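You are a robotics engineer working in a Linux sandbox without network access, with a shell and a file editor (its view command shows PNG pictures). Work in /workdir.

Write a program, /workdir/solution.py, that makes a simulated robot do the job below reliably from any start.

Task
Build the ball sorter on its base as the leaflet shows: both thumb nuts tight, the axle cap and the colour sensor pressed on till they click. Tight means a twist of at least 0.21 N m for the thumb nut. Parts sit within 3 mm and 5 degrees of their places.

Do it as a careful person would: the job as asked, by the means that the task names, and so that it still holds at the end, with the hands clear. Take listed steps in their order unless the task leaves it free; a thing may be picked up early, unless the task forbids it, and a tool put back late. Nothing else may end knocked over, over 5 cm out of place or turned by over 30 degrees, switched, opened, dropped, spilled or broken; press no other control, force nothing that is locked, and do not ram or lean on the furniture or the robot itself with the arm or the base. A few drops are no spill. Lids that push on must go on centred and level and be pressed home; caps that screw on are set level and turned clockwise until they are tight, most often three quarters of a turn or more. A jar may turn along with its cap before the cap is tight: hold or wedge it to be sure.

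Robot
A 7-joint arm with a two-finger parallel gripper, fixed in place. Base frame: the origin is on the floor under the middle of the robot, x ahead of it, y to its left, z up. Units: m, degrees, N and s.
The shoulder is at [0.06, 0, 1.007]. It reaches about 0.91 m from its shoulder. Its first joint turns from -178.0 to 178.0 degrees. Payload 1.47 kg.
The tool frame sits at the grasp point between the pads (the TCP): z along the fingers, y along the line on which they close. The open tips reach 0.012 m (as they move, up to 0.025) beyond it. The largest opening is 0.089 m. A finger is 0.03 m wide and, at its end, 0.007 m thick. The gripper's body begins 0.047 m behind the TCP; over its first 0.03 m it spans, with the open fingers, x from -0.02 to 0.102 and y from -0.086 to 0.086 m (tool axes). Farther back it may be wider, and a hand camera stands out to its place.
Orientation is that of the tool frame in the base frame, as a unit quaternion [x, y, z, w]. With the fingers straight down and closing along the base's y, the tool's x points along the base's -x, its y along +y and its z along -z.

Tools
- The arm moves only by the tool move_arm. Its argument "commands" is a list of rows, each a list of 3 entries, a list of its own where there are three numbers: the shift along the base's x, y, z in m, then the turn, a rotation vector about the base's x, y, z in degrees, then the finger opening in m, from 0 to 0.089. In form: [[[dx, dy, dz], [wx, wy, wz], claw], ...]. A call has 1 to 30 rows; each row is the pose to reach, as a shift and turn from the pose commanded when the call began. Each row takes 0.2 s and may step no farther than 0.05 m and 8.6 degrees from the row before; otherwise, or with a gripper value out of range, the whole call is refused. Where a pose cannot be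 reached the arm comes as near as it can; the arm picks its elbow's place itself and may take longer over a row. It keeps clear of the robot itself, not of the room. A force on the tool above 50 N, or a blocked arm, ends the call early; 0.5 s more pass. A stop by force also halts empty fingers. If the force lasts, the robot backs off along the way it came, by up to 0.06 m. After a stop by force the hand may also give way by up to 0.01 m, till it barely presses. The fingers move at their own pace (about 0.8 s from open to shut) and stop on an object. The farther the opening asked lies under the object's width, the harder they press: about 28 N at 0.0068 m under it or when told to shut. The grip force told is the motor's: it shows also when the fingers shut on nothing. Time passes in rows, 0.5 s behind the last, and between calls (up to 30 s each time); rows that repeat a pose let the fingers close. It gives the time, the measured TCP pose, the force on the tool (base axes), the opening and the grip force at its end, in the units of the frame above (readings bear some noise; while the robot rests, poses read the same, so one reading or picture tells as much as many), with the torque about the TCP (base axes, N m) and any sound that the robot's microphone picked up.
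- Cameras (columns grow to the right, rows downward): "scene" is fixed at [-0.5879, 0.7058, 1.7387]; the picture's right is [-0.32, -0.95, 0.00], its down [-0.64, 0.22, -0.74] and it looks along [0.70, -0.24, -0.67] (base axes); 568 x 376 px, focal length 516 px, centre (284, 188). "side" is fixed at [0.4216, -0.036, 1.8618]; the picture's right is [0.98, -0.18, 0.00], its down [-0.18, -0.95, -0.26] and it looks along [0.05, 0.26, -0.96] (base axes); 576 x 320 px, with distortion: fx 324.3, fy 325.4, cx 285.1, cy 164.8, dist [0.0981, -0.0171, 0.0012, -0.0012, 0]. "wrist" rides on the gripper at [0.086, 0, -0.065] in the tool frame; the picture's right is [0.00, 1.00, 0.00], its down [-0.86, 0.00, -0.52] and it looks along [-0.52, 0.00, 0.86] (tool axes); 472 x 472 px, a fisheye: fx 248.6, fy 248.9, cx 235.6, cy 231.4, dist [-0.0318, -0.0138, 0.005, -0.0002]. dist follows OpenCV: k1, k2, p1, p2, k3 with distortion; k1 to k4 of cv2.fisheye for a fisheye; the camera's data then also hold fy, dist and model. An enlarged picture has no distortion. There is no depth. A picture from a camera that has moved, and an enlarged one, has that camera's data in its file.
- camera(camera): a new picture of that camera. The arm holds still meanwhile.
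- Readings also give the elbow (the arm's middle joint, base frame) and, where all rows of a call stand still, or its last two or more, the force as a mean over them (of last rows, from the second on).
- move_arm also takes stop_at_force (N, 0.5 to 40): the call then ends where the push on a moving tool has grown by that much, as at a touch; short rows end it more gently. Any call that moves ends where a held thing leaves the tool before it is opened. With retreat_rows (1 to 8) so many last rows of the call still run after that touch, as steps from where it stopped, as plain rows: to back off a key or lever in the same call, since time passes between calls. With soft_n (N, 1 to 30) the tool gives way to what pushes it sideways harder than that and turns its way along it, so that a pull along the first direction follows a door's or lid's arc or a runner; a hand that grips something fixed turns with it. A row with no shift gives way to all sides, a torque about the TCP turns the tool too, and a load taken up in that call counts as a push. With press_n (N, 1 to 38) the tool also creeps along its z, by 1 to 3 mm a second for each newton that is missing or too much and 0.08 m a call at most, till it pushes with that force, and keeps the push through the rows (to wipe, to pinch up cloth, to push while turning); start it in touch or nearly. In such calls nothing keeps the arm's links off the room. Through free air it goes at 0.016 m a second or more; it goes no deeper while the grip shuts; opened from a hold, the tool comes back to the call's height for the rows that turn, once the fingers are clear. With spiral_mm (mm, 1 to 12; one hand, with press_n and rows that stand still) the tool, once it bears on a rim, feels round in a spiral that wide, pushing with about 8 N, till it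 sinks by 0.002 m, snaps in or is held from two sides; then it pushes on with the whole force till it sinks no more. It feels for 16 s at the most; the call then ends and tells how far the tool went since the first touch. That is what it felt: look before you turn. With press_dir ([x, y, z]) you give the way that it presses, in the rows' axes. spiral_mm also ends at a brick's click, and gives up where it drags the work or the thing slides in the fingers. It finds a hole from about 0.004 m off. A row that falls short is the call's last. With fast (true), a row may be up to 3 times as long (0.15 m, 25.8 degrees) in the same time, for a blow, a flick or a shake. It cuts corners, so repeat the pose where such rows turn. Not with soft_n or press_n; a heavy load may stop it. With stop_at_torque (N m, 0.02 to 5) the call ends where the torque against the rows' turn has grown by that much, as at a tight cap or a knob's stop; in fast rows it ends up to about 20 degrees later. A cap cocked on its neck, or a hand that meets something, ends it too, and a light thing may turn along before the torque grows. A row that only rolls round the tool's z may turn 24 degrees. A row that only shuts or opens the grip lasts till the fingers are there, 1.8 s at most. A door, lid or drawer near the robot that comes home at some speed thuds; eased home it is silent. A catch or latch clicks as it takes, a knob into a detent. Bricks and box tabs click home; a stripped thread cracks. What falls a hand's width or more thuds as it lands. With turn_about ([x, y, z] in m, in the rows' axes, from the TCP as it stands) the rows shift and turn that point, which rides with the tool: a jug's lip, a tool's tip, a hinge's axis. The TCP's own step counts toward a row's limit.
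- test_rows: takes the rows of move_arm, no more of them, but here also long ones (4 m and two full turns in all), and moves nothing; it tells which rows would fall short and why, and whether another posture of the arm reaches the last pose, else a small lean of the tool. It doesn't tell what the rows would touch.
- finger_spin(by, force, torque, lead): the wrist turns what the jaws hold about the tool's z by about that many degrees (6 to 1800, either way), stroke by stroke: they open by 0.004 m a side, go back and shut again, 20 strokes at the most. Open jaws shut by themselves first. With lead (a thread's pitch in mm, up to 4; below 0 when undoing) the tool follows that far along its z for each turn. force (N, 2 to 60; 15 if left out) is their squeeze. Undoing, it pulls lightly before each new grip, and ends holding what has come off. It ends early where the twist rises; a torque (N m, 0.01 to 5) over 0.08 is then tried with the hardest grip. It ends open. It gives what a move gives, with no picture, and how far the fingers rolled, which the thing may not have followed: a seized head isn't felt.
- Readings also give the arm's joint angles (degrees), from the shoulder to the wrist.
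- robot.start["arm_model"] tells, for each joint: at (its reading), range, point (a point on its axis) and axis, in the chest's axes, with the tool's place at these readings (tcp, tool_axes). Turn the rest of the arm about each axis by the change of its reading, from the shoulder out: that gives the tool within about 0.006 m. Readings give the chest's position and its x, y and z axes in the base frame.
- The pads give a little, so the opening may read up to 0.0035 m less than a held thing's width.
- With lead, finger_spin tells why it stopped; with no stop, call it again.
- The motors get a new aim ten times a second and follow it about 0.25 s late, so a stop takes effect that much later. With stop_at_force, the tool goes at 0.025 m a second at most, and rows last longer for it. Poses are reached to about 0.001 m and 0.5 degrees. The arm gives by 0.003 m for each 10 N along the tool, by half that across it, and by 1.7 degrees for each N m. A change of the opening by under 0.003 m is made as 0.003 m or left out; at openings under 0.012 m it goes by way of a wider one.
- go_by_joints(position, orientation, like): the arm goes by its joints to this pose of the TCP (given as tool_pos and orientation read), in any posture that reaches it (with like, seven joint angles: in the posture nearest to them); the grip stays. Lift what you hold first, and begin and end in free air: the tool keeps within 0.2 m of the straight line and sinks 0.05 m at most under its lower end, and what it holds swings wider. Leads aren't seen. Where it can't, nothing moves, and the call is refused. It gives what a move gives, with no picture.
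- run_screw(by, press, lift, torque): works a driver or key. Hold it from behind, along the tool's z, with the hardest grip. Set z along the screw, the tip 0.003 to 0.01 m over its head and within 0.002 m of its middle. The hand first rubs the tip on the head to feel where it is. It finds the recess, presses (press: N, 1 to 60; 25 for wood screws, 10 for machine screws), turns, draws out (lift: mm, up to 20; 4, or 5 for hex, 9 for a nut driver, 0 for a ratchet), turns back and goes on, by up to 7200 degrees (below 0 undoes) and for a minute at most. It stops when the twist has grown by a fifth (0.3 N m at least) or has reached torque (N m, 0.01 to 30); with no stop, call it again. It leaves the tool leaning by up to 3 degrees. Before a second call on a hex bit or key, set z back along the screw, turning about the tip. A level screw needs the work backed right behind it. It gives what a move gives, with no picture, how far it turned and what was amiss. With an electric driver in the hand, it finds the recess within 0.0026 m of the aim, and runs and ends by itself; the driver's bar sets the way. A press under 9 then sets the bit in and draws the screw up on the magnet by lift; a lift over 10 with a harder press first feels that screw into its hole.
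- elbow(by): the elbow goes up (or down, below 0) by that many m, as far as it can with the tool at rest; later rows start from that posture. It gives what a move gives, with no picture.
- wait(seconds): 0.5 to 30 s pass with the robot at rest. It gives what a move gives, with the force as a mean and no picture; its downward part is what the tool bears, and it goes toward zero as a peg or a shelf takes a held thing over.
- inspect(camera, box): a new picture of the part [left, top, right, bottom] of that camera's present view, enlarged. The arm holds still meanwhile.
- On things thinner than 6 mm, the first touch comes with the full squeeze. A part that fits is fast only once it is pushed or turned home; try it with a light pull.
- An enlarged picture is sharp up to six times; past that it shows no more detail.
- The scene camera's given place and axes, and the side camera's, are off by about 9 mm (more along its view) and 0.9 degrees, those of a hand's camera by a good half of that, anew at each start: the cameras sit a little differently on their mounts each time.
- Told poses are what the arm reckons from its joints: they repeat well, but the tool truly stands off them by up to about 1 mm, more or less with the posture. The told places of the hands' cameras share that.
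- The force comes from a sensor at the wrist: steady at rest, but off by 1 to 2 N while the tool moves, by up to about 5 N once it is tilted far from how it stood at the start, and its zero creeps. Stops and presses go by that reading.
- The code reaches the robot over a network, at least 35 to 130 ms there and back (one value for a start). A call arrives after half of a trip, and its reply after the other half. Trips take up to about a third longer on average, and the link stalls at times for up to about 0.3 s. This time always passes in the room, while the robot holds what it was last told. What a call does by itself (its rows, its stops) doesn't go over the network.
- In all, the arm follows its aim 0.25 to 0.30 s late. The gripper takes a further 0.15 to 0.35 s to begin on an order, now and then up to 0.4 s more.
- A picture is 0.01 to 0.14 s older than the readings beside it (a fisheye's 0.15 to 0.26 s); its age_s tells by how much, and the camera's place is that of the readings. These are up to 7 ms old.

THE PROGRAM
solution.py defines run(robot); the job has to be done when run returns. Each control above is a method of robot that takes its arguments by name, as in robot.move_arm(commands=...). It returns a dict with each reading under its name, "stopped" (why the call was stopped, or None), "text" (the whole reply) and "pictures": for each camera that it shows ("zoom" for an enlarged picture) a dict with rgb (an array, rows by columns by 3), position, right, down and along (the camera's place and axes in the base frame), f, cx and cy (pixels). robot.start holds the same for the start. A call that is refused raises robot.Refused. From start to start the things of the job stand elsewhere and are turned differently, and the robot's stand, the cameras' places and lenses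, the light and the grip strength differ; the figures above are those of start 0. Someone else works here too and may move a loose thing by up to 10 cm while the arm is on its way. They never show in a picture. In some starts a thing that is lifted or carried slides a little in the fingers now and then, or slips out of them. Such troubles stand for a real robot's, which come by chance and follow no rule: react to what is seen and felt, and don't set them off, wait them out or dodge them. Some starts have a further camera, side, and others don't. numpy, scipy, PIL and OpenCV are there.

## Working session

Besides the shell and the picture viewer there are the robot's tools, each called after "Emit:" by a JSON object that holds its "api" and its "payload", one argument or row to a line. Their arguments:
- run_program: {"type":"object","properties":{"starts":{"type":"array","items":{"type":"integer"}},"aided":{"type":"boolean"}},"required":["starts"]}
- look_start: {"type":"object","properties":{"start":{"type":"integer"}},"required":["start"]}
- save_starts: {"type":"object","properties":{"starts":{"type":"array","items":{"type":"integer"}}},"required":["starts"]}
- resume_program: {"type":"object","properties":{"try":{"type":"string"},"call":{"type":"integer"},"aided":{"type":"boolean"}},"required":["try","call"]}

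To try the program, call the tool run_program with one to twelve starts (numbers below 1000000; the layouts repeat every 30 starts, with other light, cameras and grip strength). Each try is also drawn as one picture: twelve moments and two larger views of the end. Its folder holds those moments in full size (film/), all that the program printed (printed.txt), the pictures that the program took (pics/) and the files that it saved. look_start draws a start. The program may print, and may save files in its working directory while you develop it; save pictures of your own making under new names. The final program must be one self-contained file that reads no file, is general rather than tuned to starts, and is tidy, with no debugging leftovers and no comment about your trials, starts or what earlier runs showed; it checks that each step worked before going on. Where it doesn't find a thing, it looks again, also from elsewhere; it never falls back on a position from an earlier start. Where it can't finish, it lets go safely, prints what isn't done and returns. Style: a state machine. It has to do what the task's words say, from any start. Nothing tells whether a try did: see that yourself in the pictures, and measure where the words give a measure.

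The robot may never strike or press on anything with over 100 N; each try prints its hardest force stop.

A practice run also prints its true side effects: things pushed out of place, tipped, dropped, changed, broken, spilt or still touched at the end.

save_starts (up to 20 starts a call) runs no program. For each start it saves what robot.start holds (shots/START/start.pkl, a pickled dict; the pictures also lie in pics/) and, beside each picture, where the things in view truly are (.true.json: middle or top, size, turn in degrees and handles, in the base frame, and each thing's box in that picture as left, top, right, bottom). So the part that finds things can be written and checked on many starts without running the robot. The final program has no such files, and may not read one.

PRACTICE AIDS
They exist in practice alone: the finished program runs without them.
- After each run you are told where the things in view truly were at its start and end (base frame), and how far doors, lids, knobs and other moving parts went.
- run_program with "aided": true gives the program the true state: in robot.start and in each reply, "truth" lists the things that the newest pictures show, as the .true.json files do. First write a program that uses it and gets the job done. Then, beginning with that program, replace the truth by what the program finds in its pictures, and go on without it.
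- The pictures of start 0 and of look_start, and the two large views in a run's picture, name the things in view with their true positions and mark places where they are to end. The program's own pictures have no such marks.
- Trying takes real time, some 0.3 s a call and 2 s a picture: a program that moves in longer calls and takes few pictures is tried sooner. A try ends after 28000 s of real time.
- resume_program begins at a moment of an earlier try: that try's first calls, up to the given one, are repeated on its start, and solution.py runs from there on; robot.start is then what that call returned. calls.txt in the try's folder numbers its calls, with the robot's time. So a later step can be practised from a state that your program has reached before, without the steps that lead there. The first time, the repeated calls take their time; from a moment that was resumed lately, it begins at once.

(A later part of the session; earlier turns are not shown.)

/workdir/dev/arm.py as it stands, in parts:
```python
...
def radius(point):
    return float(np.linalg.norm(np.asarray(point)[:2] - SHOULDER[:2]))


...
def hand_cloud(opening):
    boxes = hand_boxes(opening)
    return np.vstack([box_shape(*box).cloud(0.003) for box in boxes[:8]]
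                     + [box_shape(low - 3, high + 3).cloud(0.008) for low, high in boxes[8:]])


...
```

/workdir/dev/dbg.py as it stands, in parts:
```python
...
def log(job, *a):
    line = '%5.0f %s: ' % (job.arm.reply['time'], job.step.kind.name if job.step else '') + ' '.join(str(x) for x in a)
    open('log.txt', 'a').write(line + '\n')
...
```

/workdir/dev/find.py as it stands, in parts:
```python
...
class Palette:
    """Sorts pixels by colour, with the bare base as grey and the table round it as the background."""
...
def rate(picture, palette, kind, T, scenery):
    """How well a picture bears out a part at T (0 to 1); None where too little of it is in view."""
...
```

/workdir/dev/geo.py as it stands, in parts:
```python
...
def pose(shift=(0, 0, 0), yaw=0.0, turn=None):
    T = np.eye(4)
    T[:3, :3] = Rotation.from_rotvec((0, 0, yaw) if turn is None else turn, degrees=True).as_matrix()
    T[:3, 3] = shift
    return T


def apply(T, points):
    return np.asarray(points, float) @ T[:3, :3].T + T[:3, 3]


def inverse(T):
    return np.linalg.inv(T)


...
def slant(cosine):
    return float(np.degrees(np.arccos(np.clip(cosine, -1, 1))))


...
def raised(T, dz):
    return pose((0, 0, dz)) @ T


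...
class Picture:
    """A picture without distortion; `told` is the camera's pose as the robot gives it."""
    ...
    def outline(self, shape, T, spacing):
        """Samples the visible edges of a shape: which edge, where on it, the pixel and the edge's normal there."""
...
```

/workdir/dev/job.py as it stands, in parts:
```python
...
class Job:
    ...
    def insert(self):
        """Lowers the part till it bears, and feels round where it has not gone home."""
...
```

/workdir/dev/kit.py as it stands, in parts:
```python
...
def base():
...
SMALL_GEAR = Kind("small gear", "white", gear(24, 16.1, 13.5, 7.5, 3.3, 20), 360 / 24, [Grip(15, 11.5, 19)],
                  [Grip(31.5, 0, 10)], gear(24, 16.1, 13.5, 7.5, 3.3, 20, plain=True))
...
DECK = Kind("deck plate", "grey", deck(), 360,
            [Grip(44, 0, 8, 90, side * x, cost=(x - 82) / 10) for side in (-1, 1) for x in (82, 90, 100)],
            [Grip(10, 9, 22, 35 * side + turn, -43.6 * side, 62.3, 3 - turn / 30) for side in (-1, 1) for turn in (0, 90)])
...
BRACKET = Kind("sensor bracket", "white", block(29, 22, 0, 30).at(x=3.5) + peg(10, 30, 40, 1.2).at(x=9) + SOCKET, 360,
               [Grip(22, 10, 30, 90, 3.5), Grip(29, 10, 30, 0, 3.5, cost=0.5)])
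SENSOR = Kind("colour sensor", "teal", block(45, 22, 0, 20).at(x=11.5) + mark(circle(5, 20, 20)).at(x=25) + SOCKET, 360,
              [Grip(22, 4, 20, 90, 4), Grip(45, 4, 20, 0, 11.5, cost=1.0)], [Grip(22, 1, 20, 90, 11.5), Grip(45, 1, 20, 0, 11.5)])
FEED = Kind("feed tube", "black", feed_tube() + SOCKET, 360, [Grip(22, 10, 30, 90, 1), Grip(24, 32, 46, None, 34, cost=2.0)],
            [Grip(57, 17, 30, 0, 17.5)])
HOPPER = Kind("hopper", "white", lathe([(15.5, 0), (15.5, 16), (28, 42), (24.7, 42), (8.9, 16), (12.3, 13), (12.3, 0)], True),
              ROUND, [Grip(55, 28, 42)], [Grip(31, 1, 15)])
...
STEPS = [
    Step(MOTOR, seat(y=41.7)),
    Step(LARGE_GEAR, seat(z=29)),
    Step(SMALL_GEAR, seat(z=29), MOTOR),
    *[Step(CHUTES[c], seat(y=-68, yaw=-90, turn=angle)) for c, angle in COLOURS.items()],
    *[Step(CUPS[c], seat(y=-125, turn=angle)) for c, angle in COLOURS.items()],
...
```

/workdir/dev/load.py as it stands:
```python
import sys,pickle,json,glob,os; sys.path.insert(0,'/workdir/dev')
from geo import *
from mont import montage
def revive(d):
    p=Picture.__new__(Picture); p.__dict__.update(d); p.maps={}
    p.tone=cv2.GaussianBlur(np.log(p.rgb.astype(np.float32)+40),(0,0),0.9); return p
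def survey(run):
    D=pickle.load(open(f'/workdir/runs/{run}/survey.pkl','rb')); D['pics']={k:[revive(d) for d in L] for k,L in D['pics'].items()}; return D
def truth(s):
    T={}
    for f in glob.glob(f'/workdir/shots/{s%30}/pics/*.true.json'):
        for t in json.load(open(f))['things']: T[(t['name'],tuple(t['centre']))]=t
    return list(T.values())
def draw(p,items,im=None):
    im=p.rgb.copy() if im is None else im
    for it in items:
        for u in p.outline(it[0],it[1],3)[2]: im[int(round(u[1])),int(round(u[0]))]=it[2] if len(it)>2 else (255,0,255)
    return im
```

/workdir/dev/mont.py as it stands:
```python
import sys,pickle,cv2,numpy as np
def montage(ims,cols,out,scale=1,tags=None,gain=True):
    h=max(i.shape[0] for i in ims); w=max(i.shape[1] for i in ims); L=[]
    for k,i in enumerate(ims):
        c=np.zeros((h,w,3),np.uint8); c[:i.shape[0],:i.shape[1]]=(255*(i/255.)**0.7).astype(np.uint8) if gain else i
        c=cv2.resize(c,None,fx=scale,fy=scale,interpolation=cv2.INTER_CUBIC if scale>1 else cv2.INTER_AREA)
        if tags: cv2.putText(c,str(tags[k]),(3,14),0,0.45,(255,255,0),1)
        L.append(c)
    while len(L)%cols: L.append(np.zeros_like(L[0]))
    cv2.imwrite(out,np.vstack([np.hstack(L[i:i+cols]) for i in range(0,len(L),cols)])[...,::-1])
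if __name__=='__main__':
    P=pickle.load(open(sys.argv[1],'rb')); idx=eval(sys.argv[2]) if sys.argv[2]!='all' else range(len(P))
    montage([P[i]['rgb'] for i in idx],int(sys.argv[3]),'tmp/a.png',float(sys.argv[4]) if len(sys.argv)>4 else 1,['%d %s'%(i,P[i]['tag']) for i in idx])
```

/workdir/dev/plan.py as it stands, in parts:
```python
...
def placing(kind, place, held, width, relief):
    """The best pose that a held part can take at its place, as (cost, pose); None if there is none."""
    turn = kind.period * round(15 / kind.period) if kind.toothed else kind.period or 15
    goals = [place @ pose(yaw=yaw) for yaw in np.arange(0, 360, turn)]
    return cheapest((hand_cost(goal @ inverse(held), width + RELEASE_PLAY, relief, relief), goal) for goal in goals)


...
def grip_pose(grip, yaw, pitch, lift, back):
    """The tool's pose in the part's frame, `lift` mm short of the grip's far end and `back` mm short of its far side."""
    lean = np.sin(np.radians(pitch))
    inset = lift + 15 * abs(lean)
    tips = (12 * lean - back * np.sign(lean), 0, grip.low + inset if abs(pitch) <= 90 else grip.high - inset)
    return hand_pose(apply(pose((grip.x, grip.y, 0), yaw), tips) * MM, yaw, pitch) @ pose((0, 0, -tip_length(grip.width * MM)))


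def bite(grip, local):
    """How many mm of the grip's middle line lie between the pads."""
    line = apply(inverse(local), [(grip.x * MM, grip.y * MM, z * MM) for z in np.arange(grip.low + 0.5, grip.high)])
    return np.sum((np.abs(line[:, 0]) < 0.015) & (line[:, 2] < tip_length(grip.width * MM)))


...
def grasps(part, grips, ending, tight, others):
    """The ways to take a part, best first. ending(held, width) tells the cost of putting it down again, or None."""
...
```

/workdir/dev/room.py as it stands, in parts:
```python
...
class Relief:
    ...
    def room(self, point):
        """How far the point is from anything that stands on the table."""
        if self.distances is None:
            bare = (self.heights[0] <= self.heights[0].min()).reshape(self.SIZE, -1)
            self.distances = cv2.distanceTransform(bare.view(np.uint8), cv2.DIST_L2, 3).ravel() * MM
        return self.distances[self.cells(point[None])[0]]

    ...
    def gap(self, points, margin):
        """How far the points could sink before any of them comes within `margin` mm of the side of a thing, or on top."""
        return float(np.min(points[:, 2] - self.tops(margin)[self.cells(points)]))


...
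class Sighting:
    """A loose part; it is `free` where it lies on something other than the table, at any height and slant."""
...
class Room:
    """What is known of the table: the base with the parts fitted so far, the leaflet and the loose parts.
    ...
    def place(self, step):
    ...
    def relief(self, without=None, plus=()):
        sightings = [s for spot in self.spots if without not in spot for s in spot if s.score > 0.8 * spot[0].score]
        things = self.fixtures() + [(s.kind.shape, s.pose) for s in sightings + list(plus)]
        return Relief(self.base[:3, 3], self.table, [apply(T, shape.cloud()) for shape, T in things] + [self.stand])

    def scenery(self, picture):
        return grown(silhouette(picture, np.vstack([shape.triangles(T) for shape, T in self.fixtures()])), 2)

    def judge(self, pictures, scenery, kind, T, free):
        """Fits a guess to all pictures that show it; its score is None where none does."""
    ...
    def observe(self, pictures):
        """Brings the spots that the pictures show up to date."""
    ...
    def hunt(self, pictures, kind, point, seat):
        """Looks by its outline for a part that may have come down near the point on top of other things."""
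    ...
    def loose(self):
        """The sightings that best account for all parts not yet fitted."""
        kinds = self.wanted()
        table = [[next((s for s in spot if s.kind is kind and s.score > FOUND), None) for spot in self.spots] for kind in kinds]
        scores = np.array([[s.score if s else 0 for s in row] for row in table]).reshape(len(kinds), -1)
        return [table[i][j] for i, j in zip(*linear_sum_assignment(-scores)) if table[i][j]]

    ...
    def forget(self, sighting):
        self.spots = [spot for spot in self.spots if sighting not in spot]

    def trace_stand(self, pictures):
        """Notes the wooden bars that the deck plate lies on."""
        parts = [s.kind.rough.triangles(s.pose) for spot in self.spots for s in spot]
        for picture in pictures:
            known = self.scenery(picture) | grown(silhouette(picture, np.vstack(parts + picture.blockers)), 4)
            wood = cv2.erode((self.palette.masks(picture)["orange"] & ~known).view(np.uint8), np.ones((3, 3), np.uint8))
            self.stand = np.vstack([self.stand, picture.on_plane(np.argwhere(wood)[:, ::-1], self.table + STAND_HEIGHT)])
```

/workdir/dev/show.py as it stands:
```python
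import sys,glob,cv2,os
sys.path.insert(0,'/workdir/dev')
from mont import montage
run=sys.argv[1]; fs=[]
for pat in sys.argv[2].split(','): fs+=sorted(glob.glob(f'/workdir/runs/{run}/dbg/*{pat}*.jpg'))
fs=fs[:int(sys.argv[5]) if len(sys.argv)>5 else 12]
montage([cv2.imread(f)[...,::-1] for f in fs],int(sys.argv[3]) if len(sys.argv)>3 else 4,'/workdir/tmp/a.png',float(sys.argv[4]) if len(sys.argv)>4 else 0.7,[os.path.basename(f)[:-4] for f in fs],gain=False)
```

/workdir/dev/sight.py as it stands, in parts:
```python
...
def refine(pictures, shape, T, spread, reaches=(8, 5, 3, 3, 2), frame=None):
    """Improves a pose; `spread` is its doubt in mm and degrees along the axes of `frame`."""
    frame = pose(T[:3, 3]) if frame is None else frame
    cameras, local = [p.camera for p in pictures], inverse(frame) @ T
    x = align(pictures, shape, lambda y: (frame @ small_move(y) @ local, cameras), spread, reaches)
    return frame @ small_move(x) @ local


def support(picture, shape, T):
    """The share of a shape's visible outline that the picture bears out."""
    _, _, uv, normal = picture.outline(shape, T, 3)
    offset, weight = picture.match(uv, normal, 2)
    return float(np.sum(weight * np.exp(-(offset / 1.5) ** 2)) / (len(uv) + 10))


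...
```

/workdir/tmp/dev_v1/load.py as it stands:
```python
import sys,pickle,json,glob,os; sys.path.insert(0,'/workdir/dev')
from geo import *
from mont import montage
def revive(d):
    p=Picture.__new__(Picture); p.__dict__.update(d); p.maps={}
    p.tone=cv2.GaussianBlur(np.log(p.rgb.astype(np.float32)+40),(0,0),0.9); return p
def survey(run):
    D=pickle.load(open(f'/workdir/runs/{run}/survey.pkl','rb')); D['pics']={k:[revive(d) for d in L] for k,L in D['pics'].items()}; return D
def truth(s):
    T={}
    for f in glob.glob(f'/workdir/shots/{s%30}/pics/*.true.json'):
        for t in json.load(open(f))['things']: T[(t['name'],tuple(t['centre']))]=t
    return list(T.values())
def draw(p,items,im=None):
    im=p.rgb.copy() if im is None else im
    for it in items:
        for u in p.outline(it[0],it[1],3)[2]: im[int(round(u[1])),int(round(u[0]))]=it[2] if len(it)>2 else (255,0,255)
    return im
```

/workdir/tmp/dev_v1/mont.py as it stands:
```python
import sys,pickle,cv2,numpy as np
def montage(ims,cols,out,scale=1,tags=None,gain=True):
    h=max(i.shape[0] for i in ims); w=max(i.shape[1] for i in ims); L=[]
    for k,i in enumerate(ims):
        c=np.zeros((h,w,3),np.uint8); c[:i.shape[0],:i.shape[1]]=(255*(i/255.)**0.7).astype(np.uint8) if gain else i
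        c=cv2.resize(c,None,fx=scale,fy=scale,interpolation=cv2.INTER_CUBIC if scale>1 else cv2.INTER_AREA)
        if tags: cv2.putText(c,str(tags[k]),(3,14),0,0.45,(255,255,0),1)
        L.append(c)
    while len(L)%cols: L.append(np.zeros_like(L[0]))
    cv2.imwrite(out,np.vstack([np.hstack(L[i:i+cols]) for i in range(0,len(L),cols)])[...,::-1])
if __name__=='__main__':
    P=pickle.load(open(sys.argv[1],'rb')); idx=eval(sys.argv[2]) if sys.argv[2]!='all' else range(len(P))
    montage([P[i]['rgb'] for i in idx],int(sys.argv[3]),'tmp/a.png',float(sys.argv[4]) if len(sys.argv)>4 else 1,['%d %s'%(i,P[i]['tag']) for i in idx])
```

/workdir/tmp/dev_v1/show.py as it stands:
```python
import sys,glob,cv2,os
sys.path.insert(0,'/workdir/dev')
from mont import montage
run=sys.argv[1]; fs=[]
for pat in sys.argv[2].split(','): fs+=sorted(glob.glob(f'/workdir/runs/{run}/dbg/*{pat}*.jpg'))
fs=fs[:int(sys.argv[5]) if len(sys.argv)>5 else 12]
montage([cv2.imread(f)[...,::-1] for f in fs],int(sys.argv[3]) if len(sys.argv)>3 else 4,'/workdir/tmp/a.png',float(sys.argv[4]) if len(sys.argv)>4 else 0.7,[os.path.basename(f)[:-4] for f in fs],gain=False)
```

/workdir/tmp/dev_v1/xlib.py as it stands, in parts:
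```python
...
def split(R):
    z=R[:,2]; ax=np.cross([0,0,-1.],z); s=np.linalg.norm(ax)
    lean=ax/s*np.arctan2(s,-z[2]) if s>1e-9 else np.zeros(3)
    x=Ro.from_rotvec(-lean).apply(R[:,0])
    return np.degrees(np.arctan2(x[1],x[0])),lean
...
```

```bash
        arm.grip(0.04)
        if not self.clicked():
            print("No click was heard from the", self.step.kind.name)
        return self.verify

    def verify(self):
        room, kind = self.room, self.step.kind
        picture = self.eye.look(apply(room.base @ self.goal, kind.middle), max(0.09, 0.6 * kind.size.max()))
        hand = picture.blockers
        picture.blockers = hand + [kind.rough.triangles(room.base @ self.goal)]
        self.sight_base(picture)
        picture.blockers = hand + [room.assembly().triangles(room.base)]
        goal = room.base @ self.goal
        fits = [goal] + [T for _, T in search(picture, kind.rough, [goal], 0.004, 0.0005)]
        fits = [polish([picture], kind, T, (1, 1, 0, 0, 0, 2 if kind.period else 0), pose(T[:3, 3])) for T in fits]
        T = max(fits, key=lambda T: support(picture, kind.shape, T))
        keep(self, 'verify', [picture], [(kind.shape, T)])  #D
        log(self, 'verify', delta(goal, T), 'sup %.2f' % support(picture, kind.shape, T), true(self, picture, kind, T))  #D
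        if support(picture, kind.shape, T) < 0.33 or not self.step.met(inverse(goal) @ T):
            self.last_seen = goal[:3, 3]
            return self.search
        room.fitted[self.step] = inverse(room.base) @ T
        room.upset -= {kind} - set(room.wanted())
        self.goal = None
        return self.next_step

    def review(self):
        """Looks the finished sorter over, once, and goes back to any part that no longer shows at its place."""
        room = self.room
        self.arm.claw = WIDE
        picture = self.view(apply(room.base, (0, -0.04, 0.05)), 0.33, 0.15, 0, 25)
        self.sight_base(picture)
        hand = picture.blockers
        log(self, 'review', self.note)  #D
        for step, T in [] if self.reviewed else list(room.fitted.items()):
            picture.blockers = hand + [other.kind.rough.triangles(room.base @ U) for other, U in room.fitted.items() if other is not step]
            log(self, step.kind.name, len(picture.outline(step.kind.shape, room.base @ T, 3)[0]), '%.2f' % support(picture, step.kind.shape, room.base @ T))  #D
        keep(self, 'review', [picture], [(room.assembly(), room.base)])  #D
        self.reviewed = True
        return None

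    def let_go(self):
        """Frees the hand of whatever it holds and lifts it clear."""
        try:
            if self.arm.load:
                self.lay_down()
        except (GiveUp, Dropped):
            self.arm.grip(self.arm.opening + PICK_PLAY)
        self.arm.unwind()


def run(robot):
    job = Job(robot)
    try:
        job.run()
    except (GiveUp, robot.Refused) as reason:
        print("Stopped:", reason)
        print("Not done:", ", ".join(kind.name for kind in job.room.wanted()) if job.room else "all of it")
        job.let_go()
E
cat > tmp/e6.py <<'E'
import sys; sys.path.insert(0,'dev')
from ed import *
sub('job','from plan import *\n','from functools import partial\nfrom plan import *\n')
sub('kit','''    finish: str = None
''','''    finish: str = None

    def met(self, offset):
        """Tells whether a part with that offset from its place counts as fitted."""
        turn = 0 if self.kind.round else wrap(heading(offset[:, 0]), self.kind.period)
        return np.linalg.norm(offset[:3, 3]) < 0.0028 and slant(offset[2, 2]) < 4 and abs(turn) < 4.5
''')
sub('plan','''    cost: float
''','''    cost: float

    def resembles(self, other):
        change = inverse(self.tool) @ other.tool
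        return angle_of(change) < 12 and np.linalg.norm(change[:3, 3]) < 0.012
''')
sub('sight','''        picture = Picture(self.robot.inspect(camera="wrist", box=box.round().astype(int).tolist())["pictures"]["zoom"])
''','''        reply = self.robot.inspect(camera="wrist", box=box.round().astype(int).tolist())
        picture = Picture(reply["pictures"]["zoom"])
        picture.truth = reply.get("truth")  #D
''')
s=open('dev/dbg.py').read()
s=s.replace("RESUME = None\n","RESUME = None\nDEV = {}\n").replace("'strokes')","'strokes', 'truth', 'stopped: the held', 'stopped: the twist')")
s=s.replace("""(kinds.index(s.kind), s.pose, s.score) for s in spot]""","""(kinds.index(s.kind), s.pose, s.score, s.free) for s in spot]""").replace("[Sighting(STEPS[i].kind, T, sc) for i, T, sc in spot]","[Sighting(STEPS[e[0]].kind, e[1], e[2], e[3] if len(e) > 3 else STEPS[e[0]].kind is DECK) for e in spot]")
s+='''
def true(job, picture, kind, T):
    try:
        th = picture.truth
        if not th: return ''
        if isinstance(th, dict): th = th.get('things') or sum((v if isinstance(v, list) else v.get('things', []) for v in th.values()), [])
        th = [t for t in th if t['name'].split()[-1] == kind.name.split()[-1] and ('gear' not in kind.name or t['name'] == kind.name)]
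        if not th: return ''
        m = apply(T, kind.middle); t = min(th, key=lambda t: np.linalg.norm(t['centre'] - m))
        return 'TRUE d %s tilt %s' % (((t['centre'] - m) * 1000).round(1).tolist(), t['tilt'])
    except Exception as e:
        return 'TRUE? %r %s' % (e, str(picture.truth)[:200])
_toppled = set()
def topple_due(job):
    i = STEPS.index(job.step)
    return i in DEV.get('topple', ()) and i not in _toppled
def topple(job):
    i = STEPS.index(job.step); _toppled.add(i); rng = np.random.default_rng(int(job.arm.reply['time'] * 10))
    arm, room = job.arm, job.room
    if DEV.get('onbase'):
        point = room.place(job.step)[:3, 3] + np.r_[rng.uniform(-0.05, 0.05, 2), 0]
    else:
        point = room.clearings(arm.pose[:3, 3])[0]
    T = hand_pose(point, bearing(point) + rng.choice([-90, 90]) + rng.uniform(-60, 60), rng.uniform(*DEV.get('lean', (45, 65)))) @ pose(turn=(rng.uniform(-15, 15), 0, 0))
    cloud = np.vstack([hand_cloud(0.06), apply(job.held, job.part.kind.rough.cloud(0.004))])
    T = raised(T, rng.uniform(*DEV.get('height', (0.015, 0.05))) - room.relief().gap(apply(T, cloud), 12))
    job.go(T); arm.grip(arm.opening + 0.02)
    raise Dropped
'''
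open('dev/dbg.py','w').write(s)
s=open('dev/build.py').read()
s=s.replace("if 'resume' in","""dev=[a for a in sys.argv if a.startswith('{')]
if dev: text=text.replace('DEV = {}','DEV = '+dev[0])
if 'resume' in""",1).replace("""std=sorted(""","""if {'from functools import cache','from functools import partial'}<=imports: imports-={'from functools import cache','from functools import partial'}; imports.add('from functools import cache, partial')
std=sorted(""")
open('dev/build.py','w').write(s)
E
python3 tmp/e6.py && python3 dev/build.py && python3 -c "import solution" && cat > tmp/p1.py <<'E'
import sys,time; sys.path.insert(0,'dev')
from load import *
from plan import *
from functools import partial
for run in sys.argv[1:]:
    D=survey(run); B=D['base']; room=Room(B,Palette(D['pics']['cal'],B)); P=D['pics']['survey']; t=time.time()
    fp=D['pics']['find'][0]; f=search(fp,LEAFLET,[B@pose((x,.22,-.01),y) for y in range(-10,11,2) for x in (-.1,0,.1)],.07,.002); room.leaflet=refine(P+[fp],LEAFLET,f[0][1],(10,10,0,0,0,2))
    room.observe(P); room.trace_stand(P); L=room.loose(); tr=truth(int(run.split('start')[1]))
    print(run,len(L),len(room.spots),'t %.1f'%(time.time()-t),'min %.2f'%min(s.score for s in L),len(room.stand),[s.kind.name for s in L if s.kind not in(NUT,CAP,SENSOR) and min(np.linalg.norm(t['centre']-s.middle) for t in tr)>.004])
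    o=[]; t=time.time()
    for st in STEPS:
        part=[s for s in room.loose() if s.kind is st.kind][0]; oth=room.relief(part); k=st.kind
        G=grasps(part,k.grips,partial(placing,k,room.place(st),relief=oth),room.relief(),oth)
        if G:
            g=G[0]; goal=placing(k,room.place(st),g.held,g.width,oth)[1]
            o.append('%s %.1f/%d'%(k.name[:5],g.cost,slant(-g.tool[2,2])))
        else:
            G=grasps(part,[*k.grips,*k.spare],partial(laying,k),room.relief(),oth)
            o.append('%s NONE(%s)'%(k.name,'%.1f/%d w%d'%(G[0].cost,slant(-G[0].tool[2,2]),G[0].width*1000) if G else '-')); goal=room.place(st)
        room.forget(part); room.fitted[st]=inverse(B)@goal
    print('  ',', '.join(o),'t %.1f'%(time.time()-t))
E
python3 tmp/p1.py 014_start10 014_start26 014_start28
```

```text
014_start10 20 20 t 14.4 min 0.40 2445 []
   motor 1.6/0, large 1.3/0, small 3.2/0, red c 3.1/0, green chute NONE(0.8/0 w24), blue  3.2/0, red c 1.5/0, green 1.4/0, blue  2.0/0, pilla 3.3/15, pilla 6.3/31, deck  3.7/5, thumb 1.7/0, thumb 1.7/0, pocke 3.4/8, axle  1.8/0, senso 4.3/8, colou 2.2/0, feed  2.3/0, hoppe 4.5/15 t 17.8
014_start26 20 20 t 14.1 min 0.43 6469 []
   motor 1.6/0, large 1.3/0, small gear NONE(2.4/0 w31), red c 3.3/0, green 2.2/0, blue  2.8/0, red c 1.4/0, green 1.4/0, blue  1.5/0, pilla 1.1/0, pilla 1.1/0, deck plate NONE(7.3/19 w10), thumb 1.7/0, thumb 1.7/0, pocke 2.0/0, axle  1.9/0, senso 3.6/0, colou 2.4/0, feed  2.1/0, hoppe 1.4/0 t 16.3
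014_start28 20 20 t 14.9 min 0.27 3088 []
   motor 1.6/0, large 1.3/0, small 3.2/0, red c 2.5/0, green 4.6/15, blue  3.1/0, red c 1.4/0, green 1.4/0, blue  1.5/0, pilla 1.1/0, pilla 1.1/0, deck  9.5/39, thumb 2.2/0, thumb 1.7/0, pocke 2.0/0, axle  1.8/0, senso 2.6/0, colou 1.7/0, feed  6.1/16, hoppe 1.6/0 t 14.7
```

```bash
cd /workdir && cat > tmp/p2.py <<'E'
import sys,time; sys.path.insert(0,'dev')
from load import *
from plan import *
from functools import partial
run=sys.argv[1]
D=survey(run); B=D['base']; room=Room(B,Palette(D['pics']['cal'],B)); P=D['pics']['survey']
room.observe(P); room.trace_stand(P)
for st in STEPS[:3]:
    part=[s for s in room.loose() if s.kind is st.kind][0]; oth=room.relief(part); k=st.kind
    if k is SMALL_GEAR:
        print(radius(part.middle),[(s.kind.name,np.linalg.norm(s.middle-part.middle).round(3)) for s in room.loose() if np.linalg.norm(s.middle-part.middle)<.12])
        G=grasps(part,k.grips,lambda h,w:(0,),room.relief(),oth); print(len(G),[(round(g.cost,1),round(slant(-g.tool[2,2])),(inverse(g.held)[2,3]*1000).round(1),placing(k,room.place(st),g.held,g.width,oth) is not None) for g in G[:10]])
        for lift in (0,2):
            local=grip_pose(k.grips[0],0,0,lift,0); h=apply(part.pose@local,hand_cloud(0.025)); print(lift,bite(k.grips[0],local),room.relief().gap(h,1),oth.gap(h,1),part.pose[2,3]-room.table)
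    room.forget(part); room.fitted[st]=inverse(B)@room.place(st)
E
python3 tmp/p2.py 014_start26
```

```text
0.31958969050178554 [('small gear', np.float64(0.0)), ('blue chute', np.float64(0.086))]
0 []
0 7 -0.05040899366192586 0.011591042577698163 0.0
2 5 -0.04840899366192586 0.013591042577698165 0.0
```

```bash
cd /workdir && sed -i 's/room.relief(),oth)/room.relief(part,[part]),oth)/g' tmp/p1.py && python3 dev/build.py resume 017_start18 15
```

```text
time 1023.0
['380 1023.0 s move_arm', '381 1023.0 s inspect']
```

Emit:
{"api": "resume_program", "payload": {
  "try": "017_start18",
  "call": 381,
  "aided": true
}}

```text
start 18: the program ran to its end; ended at 1230 s after 115 calls; force stops 0; side effects: none; picture: runs/019_start18/film.png
truly, at the start (base frame, m): motor middle [0.311, 0.121, 0.763], turned 126.0 degrees; small gear middle [0.299, -0.099, 0.75], turned -91.0 degrees; large gear middle [0.392, 0.126, 0.761], turned -85.0 degrees; chute middle [0.675, 0.058, 0.769], turned -155.0 degrees; catch cup middle [0.381, -0.41, 0.754], turned -47.0 degrees; chute middle [0.394, 0.293, 0.769], turned -138.0 degrees; catch cup middle [0.48, -0.605, 0.754], turned 7.0 degrees; chute middle [0.578, 0.056, 0.769], turned 124.0 degrees; catch cup middle [0.299, -0.182, 0.754], turned -92.0 degrees; pillar middle [0.314, 0.308, 0.771], turned -48.0 degrees; pillar middle [0.427, 0.065, 0.771], turned 59.0 degrees; deck plate middle [0.554, -0.421, 0.765], turned -96.0 degrees; pocket disc middle [0.505, 0.179, 0.754], turned 162.0 degrees; feed tube middle [0.373, -0.318, 0.763], turned 134.0 degrees; hopper middle [0.51, 0.319, 0.761], turned 85.0 degrees; sensor bracket middle [0.661, -0.037, 0.76], turned 152.0 degrees
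truly, at the end (base frame, m): chute middle [0.472, -0.069, 0.781], turned 130.0 degrees; catch cup middle [0.435, -0.024, 0.766], turned -27.0 degrees; chute middle [0.448, -0.12, 0.781], turned 180.0 degrees; catch cup middle [0.39, -0.12, 0.766], turned 67.0 degrees; chute middle [0.472, -0.171, 0.781], turned -130.0 degrees; catch cup middle [0.435, -0.215, 0.766], turned -175.0 degrees; pillar middle [0.515, -0.218, 0.783], turned -123.0 degrees; pillar middle [0.515, -0.022, 0.783], turned 45.0 degrees; deck plate middle [0.526, -0.119, 0.825], turned -90.0 degrees; pocket disc middle [0.515, -0.12, 0.837], turned 170.0 degrees; feed tube middle [0.563, -0.085, 0.845], turned -147.0 degrees; hopper middle [0.548, -0.095, 0.876], turned 43.0 degrees; sensor bracket middle [0.575, -0.161, 0.842], turned 145.0 degrees; thumb nut middle [0.515, -0.022, 0.831], turned 166.0 degrees; thumb nut middle [0.515, -0.218, 0.831], turned -50.0 degrees; axle cap middle [0.515, -0.12, 0.86], turned 64.0 degrees
```

```bash
cd /workdir; cut -c1-250 $(ls -d runs/* | tail -1)/log.txt
```

```text
 1023    ! 1.84 times; it has an f, cx and cy of its own
 1030 axle cap: at [ 0.682 -0.389  0.748] tilt 0  [('axle cap', 0.43)] TRUE d [0.7, 0.0, -0.4] tilt 0
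 1030 axle cap: grasp axle cap direct w 20 cost 3.5 lean 8 roll 2
 1034 axle cap: pre (-0.1 0.2 0.0 | 0.0 0.0 0.0) sup 0.42 J [-27.0, 59.8, -9.8, 55.3, 10.2, 57.6, -6.1]
 1044 axle cap: held (0.6 1.0 0.0 | 0.0 0.1 -0.0) sup 0.50 TRUE d [0.1, 0.9, 0.1] tilt 0
 1050    ! heard: snap
 1050 axle cap: insert entry 10.0 (0.6 0.1 -0.7 | -0.1 0.5 0.1) F [0.5, -0.5, -1.1] stopped in row 18: t base (0.2 0.1 -0.1 | 0.0 0.0 -0.0) 0.75
 1053 axle cap: verify (-0.1 -0.5 0.0 | 0.0 0.0 0.0) sup 0.49 TRUE d [1.2, 1.1, 0.4] tilt 0
 1061 sensor bracket: at [ 0.66  -0.038  0.76 ] tilt 0  [('sensor bracket', 0.67)] TRUE d [1.4, 0.6, 0.4] tilt 0
 1061 sensor bracket: grasp sensor bracket direct w 22 cost 2.3 lean 0 roll -25
 1065 sensor bracket: pre (0.3 0.0 0.0 | 0.0 0.0 0.0) sup 0.80 J [0.8, 34.0, -5.4, 94.1, 3.9, 52.0, 22.0]
 1075 sensor bracket: held (-0.5 1.0 -0.0 | -0.0 0.2 0.0) sup 0.64 TRUE d [1.3, 0.4, 0.1] tilt 0
 1083 sensor bracket: insert entry 15.0 (-0.3 -0.1 0.3 | 0.0 -0.1 0.2) F [-0.1, -0.1, 0.5] stopped in row 20: t base (-0.2 0.2 -0.1 | 0.0 0.0 -0.0) 0.67
 1086 sensor bracket: verify (-0.5 0.1 0.0 | 0.0 0.0 -0.2) sup 0.75 TRUE d [0.6, 0.7, 0.2] tilt 0
 1094 colour sensor: at [0.639 0.127 0.75 ] tilt 0  [('colour sensor', 0.67)] 
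 1094 colour sensor: grasp colour sensor direct w 22 cost 1.6 lean 0 roll 14
 1098 colour sensor: pre (0.3 -0.2 0.0 | 0.0 0.0 0.3) sup 0.60 J [7.6, 35.9, 6.0, 94.7, -4.8, 49.8, -11.0]
 1107 colour sensor: held (0.0 1.1 -0.0 | -0.0 0.4 0.0) sup 0.74 
 1112 colour sensor: insert entry 10.0 (-0.5 -0.3 -6.2 | -0.1 -0.3 0.0) F [0.1, -0.2, -0.3] stopped in row 13: t base (0.1 -0.1 0.1 | 0.0 0.0 0.0) 0.67
 1120    ! the tool went since the first touch: [-0.0034, 0.0014, -0.0012] / heard: snap
 1120 colour sensor: spiral (-3.8 0.4 0.5 | 0.6 3.0 0.4)
 1123 colour sensor: verify (0.2 -0.0 0.0 | 0.0 0.0 -0.3) sup 0.78 
 1132 feed tube: at [ 0.372 -0.318  0.763] tilt 0  [('feed tube', 0.66)] TRUE d [1.3, 0.2, 0.4] tilt 0
 1132 feed tube: grasp feed tube direct w 22 cost 1.4 lean 0 roll -1
 1137 feed tube: pre (0.3 -0.3 0.0 | 0.0 0.0 -0.0) sup 0.85 J [-19.3, 11.5, -26.6, 128.8, 8.0, 41.2, -5.3]
 1149 feed tube: held (-1.3 1.1 -0.0 | 0.0 -0.1 0.0) sup 0.73 TRUE d [1.4, 1.6, 1.0] tilt 0
 1156 feed tube: insert entry 15.0 (0.1 0.4 0.5 | -0.1 -0.2 0.0) F [-0.3, -0.1, 0.8] stopped in row 20: t base (0.5 -0.3 -0.3 | 0.0 0.0 0.0) 0.73
 1159 feed tube: verify (-0.5 -0.1 0.0 | 0.0 0.0 -0.1) sup 0.77 TRUE d [1.2, 0.7, 0.3] tilt 0
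 1169 hopper: at [0.509 0.318 0.761] tilt 0  [('hopper', 0.79)] TRUE d [0.6, 0.8, 0.4] tilt 0
 1169 hopper: grasp hopper direct w 55 cost 1.4 lean 0 roll -5
 1172 hopper: pre (0.1 -0.1 0.0 | 0.0 0.0 0.0) sup 0.70 J [21.7, 25.9, 14.9, 107.7, -8.5, 47.5, 10.6]
 1183 hopper: held (0.3 1.1 -0.0 | -0.0 -0.4 -0.0) sup 0.66 TRUE d [1.8, 0.2, 0.3] tilt 1
 1190 hopper: insert entry 14.0 (0.9 0.2 -2.0 | 0.1 0.5 -0.0) F [0.4, 0.2, 0.9] stopped in row 19: t base (0.2 -0.1 -0.0 | 0.0 0.0 -0.0) 0.65
 1193 hopper: verify (-2.3 -3.0 0.0 | 0.0 0.0 0.0) sup 0.58 TRUE d [2.4, 1.2, 1.4] tilt 2
 1230 : review base (-0.1 -0.1 -0.0 | 0.0 0.0 0.0) 0.66
 1230 : motor 0 0.00
 1230 : large gear 0 0.00
 1230 : small gear 0 0.00
 1230 : red chute 27 0.35
 1230 : green chute 72 0.47
 1230 : blue chute 71 0.59
 1230 : red cup 122 0.74
 1230 : green cup 125 0.72
 1230 : blue cup 151 0.78
 1230 : pillar 0 0.00
 1230 : pillar 12 0.19
 1230 : deck plate 488 0.71
 1230 : thumb nut 103 0.73
 1230 : thumb nut 115 0.61
 1230 : pocket disc 311 0.69
 1230 : axle cap 104 0.43
 1230 : sensor bracket 77 0.54
 1230 : colour sensor 181 0.68
 1230 : feed tube 123 0.38
 1230 : hopper 295 0.25
```

```bash
cd /workdir && tail -12 runs/019_start18/calls.txt; head -5 runs/019_start18/calls.txt; sed -n 380,386p runs/019_start18/calls.txt; ls -la --time-style=full-iso runs/019_start18/dbg/*.jpg | awk '{print $7,$9}' | sed -n '1p;2p;8p;16p;24p;$p'; python3 dev/show.py 019_start18 hopper_verify,review,hopper_locate 4 0.7 8
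```

```text
485 1201.5 s inspect
486 1204.4 s move_arm
487 1205.4 s move_arm
488 1205.5 s inspect
489 1209.8 s move_arm
490 1209.9 s inspect
491 1216.6 s move_arm
492 1217.9 s move_arm
493 1217.9 s inspect
494 1228.5 s move_arm
495 1229.5 s move_arm
496 1229.7 s inspect
1 1.6 s move_arm
2 5.3 s go_by_joints
3 8.5 s move_arm
4 8.6 s inspect
5 14.1 s move_arm
380 1023.0 s move_arm
381 1023.0 s inspect
382 1024.9 s move_arm
383 1027.6 s move_arm
384 1027.6 s inspect
385 1029.4 s move_arm
386 1030.4 s move_arm
11:07:36.751024658 runs/019_start18/dbg/000_axlecap_locate.jpg
11:07:36.758683023 runs/019_start18/dbg/001_axlecap_locate.jpg
11:08:21.385129542 runs/019_start18/dbg/007_sensorbracket_locate.jpg
11:09:18.528157174 runs/019_start18/dbg/015_coloursensor_held.jpg
11:11:02.890818430 runs/019_start18/dbg/023_feedtube_verify.jpg
11:12:39.941057696 runs/019_start18/dbg/035__review.jpg
```

View /workdir/runs/019_start18/film.png

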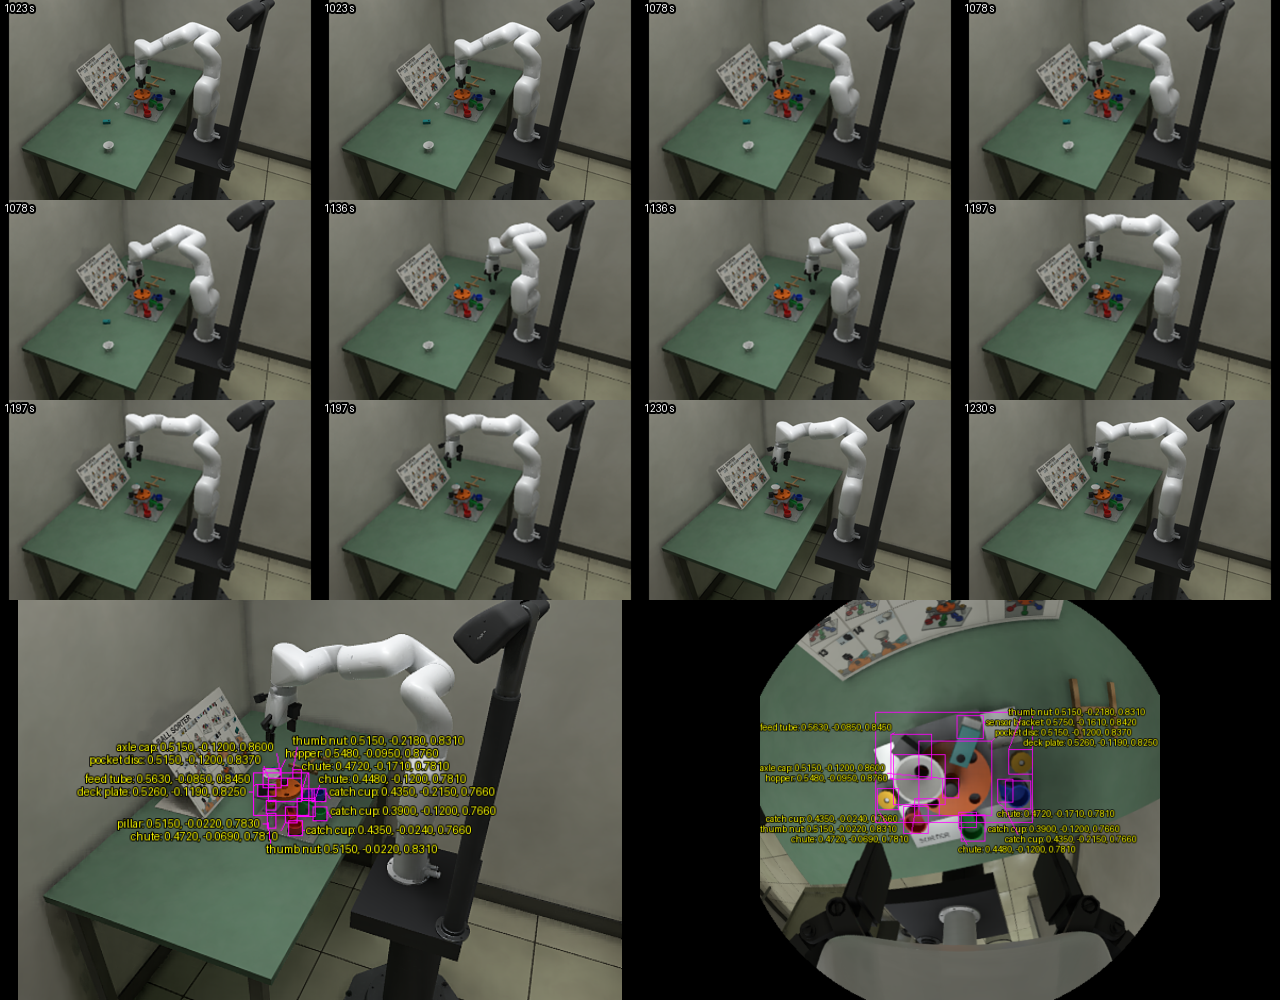

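```bash
cd /workdir && python3 dev/show.py 019_start18 hopper_verify,review,hopper_hunt,hopper_pregrasp 3 0.95 6
```

```text
(no output)
```

View /workdir/tmp/a.png

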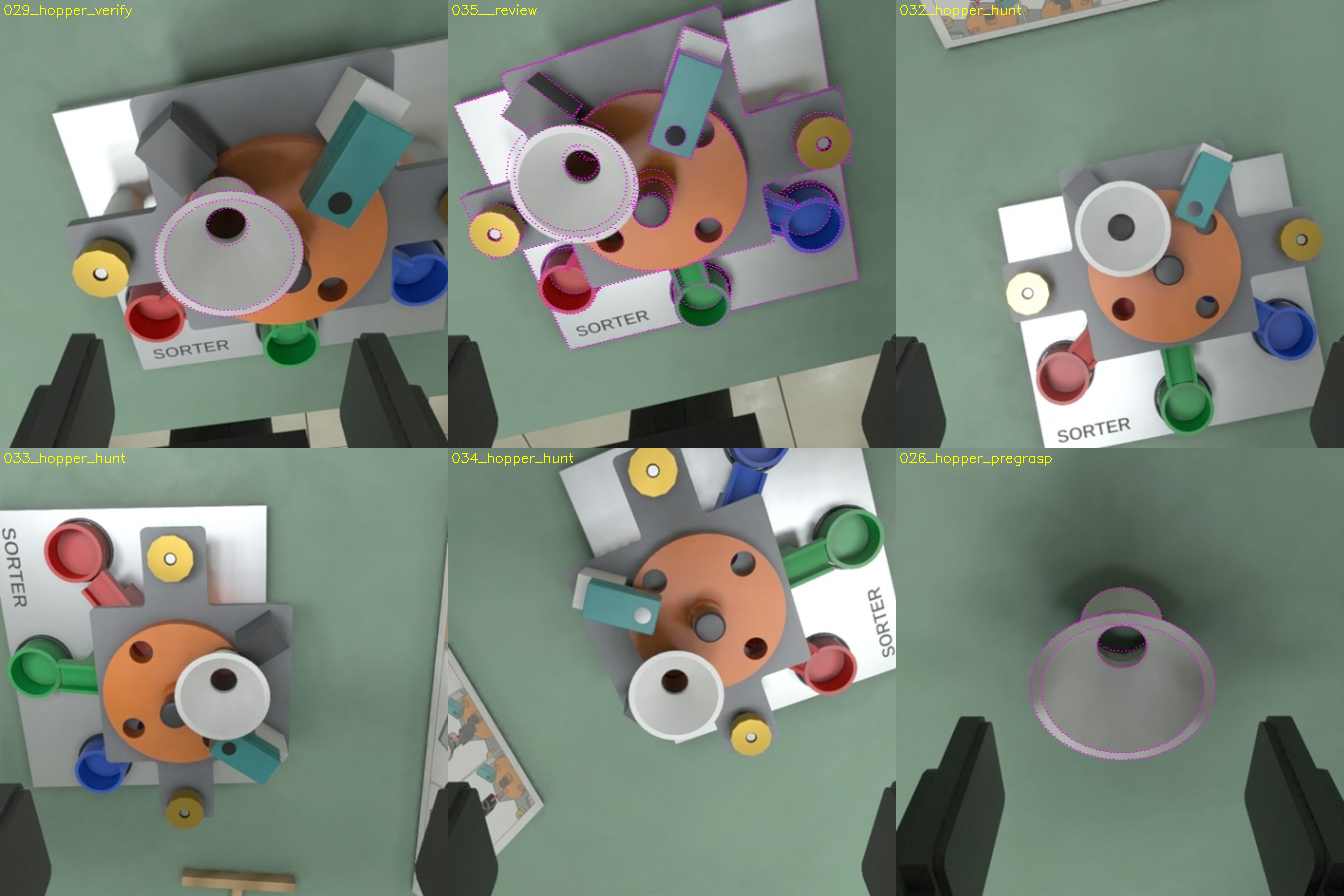

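```bash
cd /workdir && cat > dev/offline.py <<'E'
import sys,glob,pickle,time; sys.path.insert(0,'/workdir/dev')
from plan import *
from mont import montage
def room_of(run,step):
    S=pickle.load(open(f'/workdir/runs/{run}/state{step:02d}.pkl','rb')); pal=Palette.__new__(Palette); pal.__dict__.update(S['pal'])
    r=Room(S['base'],pal); r.table=S['table']; r.leaflet=S['leaflet']; r.stand=S['stand']; r.fitted={STEPS[i]:T for i,T in S['fitted'].items()}
    r.spots=[[Sighting(STEPS[e[0]].kind,e[1],e[2],e[3] if len(e)>3 else STEPS[e[0]].kind is DECK) for e in spot] for spot in S['spots']]
    return r
def pic(f):
    D=pickle.load(open(f,'rb')); p=Picture.__new__(Picture); p.__dict__.update(D['pic']); p.maps={}
    p.tone=cv2.GaussianBlur(np.log(p.rgb.astype(np.float32)+40),(0,0),0.9); p.info=D; p.name=f.split('/')[-1][:-4]
    return p
def pics(run,pat): return [pic(f) for f in sorted(glob.glob(f'/workdir/runs/{run}/dbg/{pat}.pkl'))]
def delta(A,B):
    D=inverse(A)@B
    return '(%.1f %.1f %.1f | %.1f %.1f %.1f)'%(*(D[:3,3]*1000),*Rotation.from_matrix(D[:3,:3]).as_rotvec(degrees=True))
def draw(p,items):
    im=(255*(p.rgb/255.)**0.7).astype(np.uint8)
    for shape,T in items:
        for u in p.outline(shape,T,4)[2]: im[int(round(u[1])),int(round(u[0])):int(round(u[0]))+2]=(255,0,255)
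    return im
def show(ims,cols=4,scale=0.7,names=None): montage(ims,cols,'/workdir/tmp/a.png',scale,names,gain=False)
E
python3 - <<'E'
import sys; sys.path.insert(0,'dev')
from offline import *
room=room_of('019_start18',19); P=pics('019_start18','*hopper_hunt'); room.base=P[0].info['base']; room.spots=[]
seat=room.place(STEPS[19]); sc=[room.scenery(p) for p in P]
for h in (0,.004):
    s=room.judge(P,sc,HOPPER,raised(seat,h),True); print(s.score,delta(seat,s.pose),[(support(p,HOPPER.shape,s.pose),rate(p,room.palette,HOPPER,s.pose,k)) for p,k in zip(P,sc)])
T=refine(P,HOPPER.shape,seat,(4,4,4,4,4,0)); print(delta(seat,T),[support(p,HOPPER.shape,T) for p in P])
t=time.time(); room.hunt(P,HOPPER,seat[:3,3],seat); print(time.time()-t,[(s.score,delta(seat,s.pose)) for s in room.loose()])
for k in (FEED,BRACKET,SENSOR,DECK):
    st=[s for s in STEPS if s.kind is k][0]; G=room.place(st); T=refine(P,k.shape,room.base@room.fitted[st],(2,2,2,3,3,3)); print(k.name,delta(G,T))
E
```

```text
0.31863556663771037 (2.9 -0.9 0.3 | -1.4 -4.3 -0.0) [(0.3363321594413969, np.float64(0.3144694351189757)), (0.3472522794879643, np.float64(0.3198803902449089)), (0.33944412191163226, np.float64(0.32155687454924653))]
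0.31607727791790746 (2.0 -2.0 3.9 | -3.5 -2.8 0.1) [(0.34826406179609787, np.float64(0.3215592285990848)), (0.35058516240835225, np.float64(0.32139965291159256)), (0.3311156530194853, np.float64(0.3052729522430449))]
(1.2 -1.0 2.1 | 0.2 2.5 0.0) [0.810991852372348, 0.6603601748679913, 0.6990218809047481]
7.226250171661377 []
feed tube (-0.6 -0.5 1.2 | 0.0 2.4 -1.8)
sensor bracket (-0.1 -0.4 1.1 | 0.1 0.2 -0.4)
colour sensor (0.7 -0.5 0.7 | 0.0 -0.3 -0.7)
deck plate (-0.9 0.7 -0.1 | -0.2 -0.0 -0.0)
```

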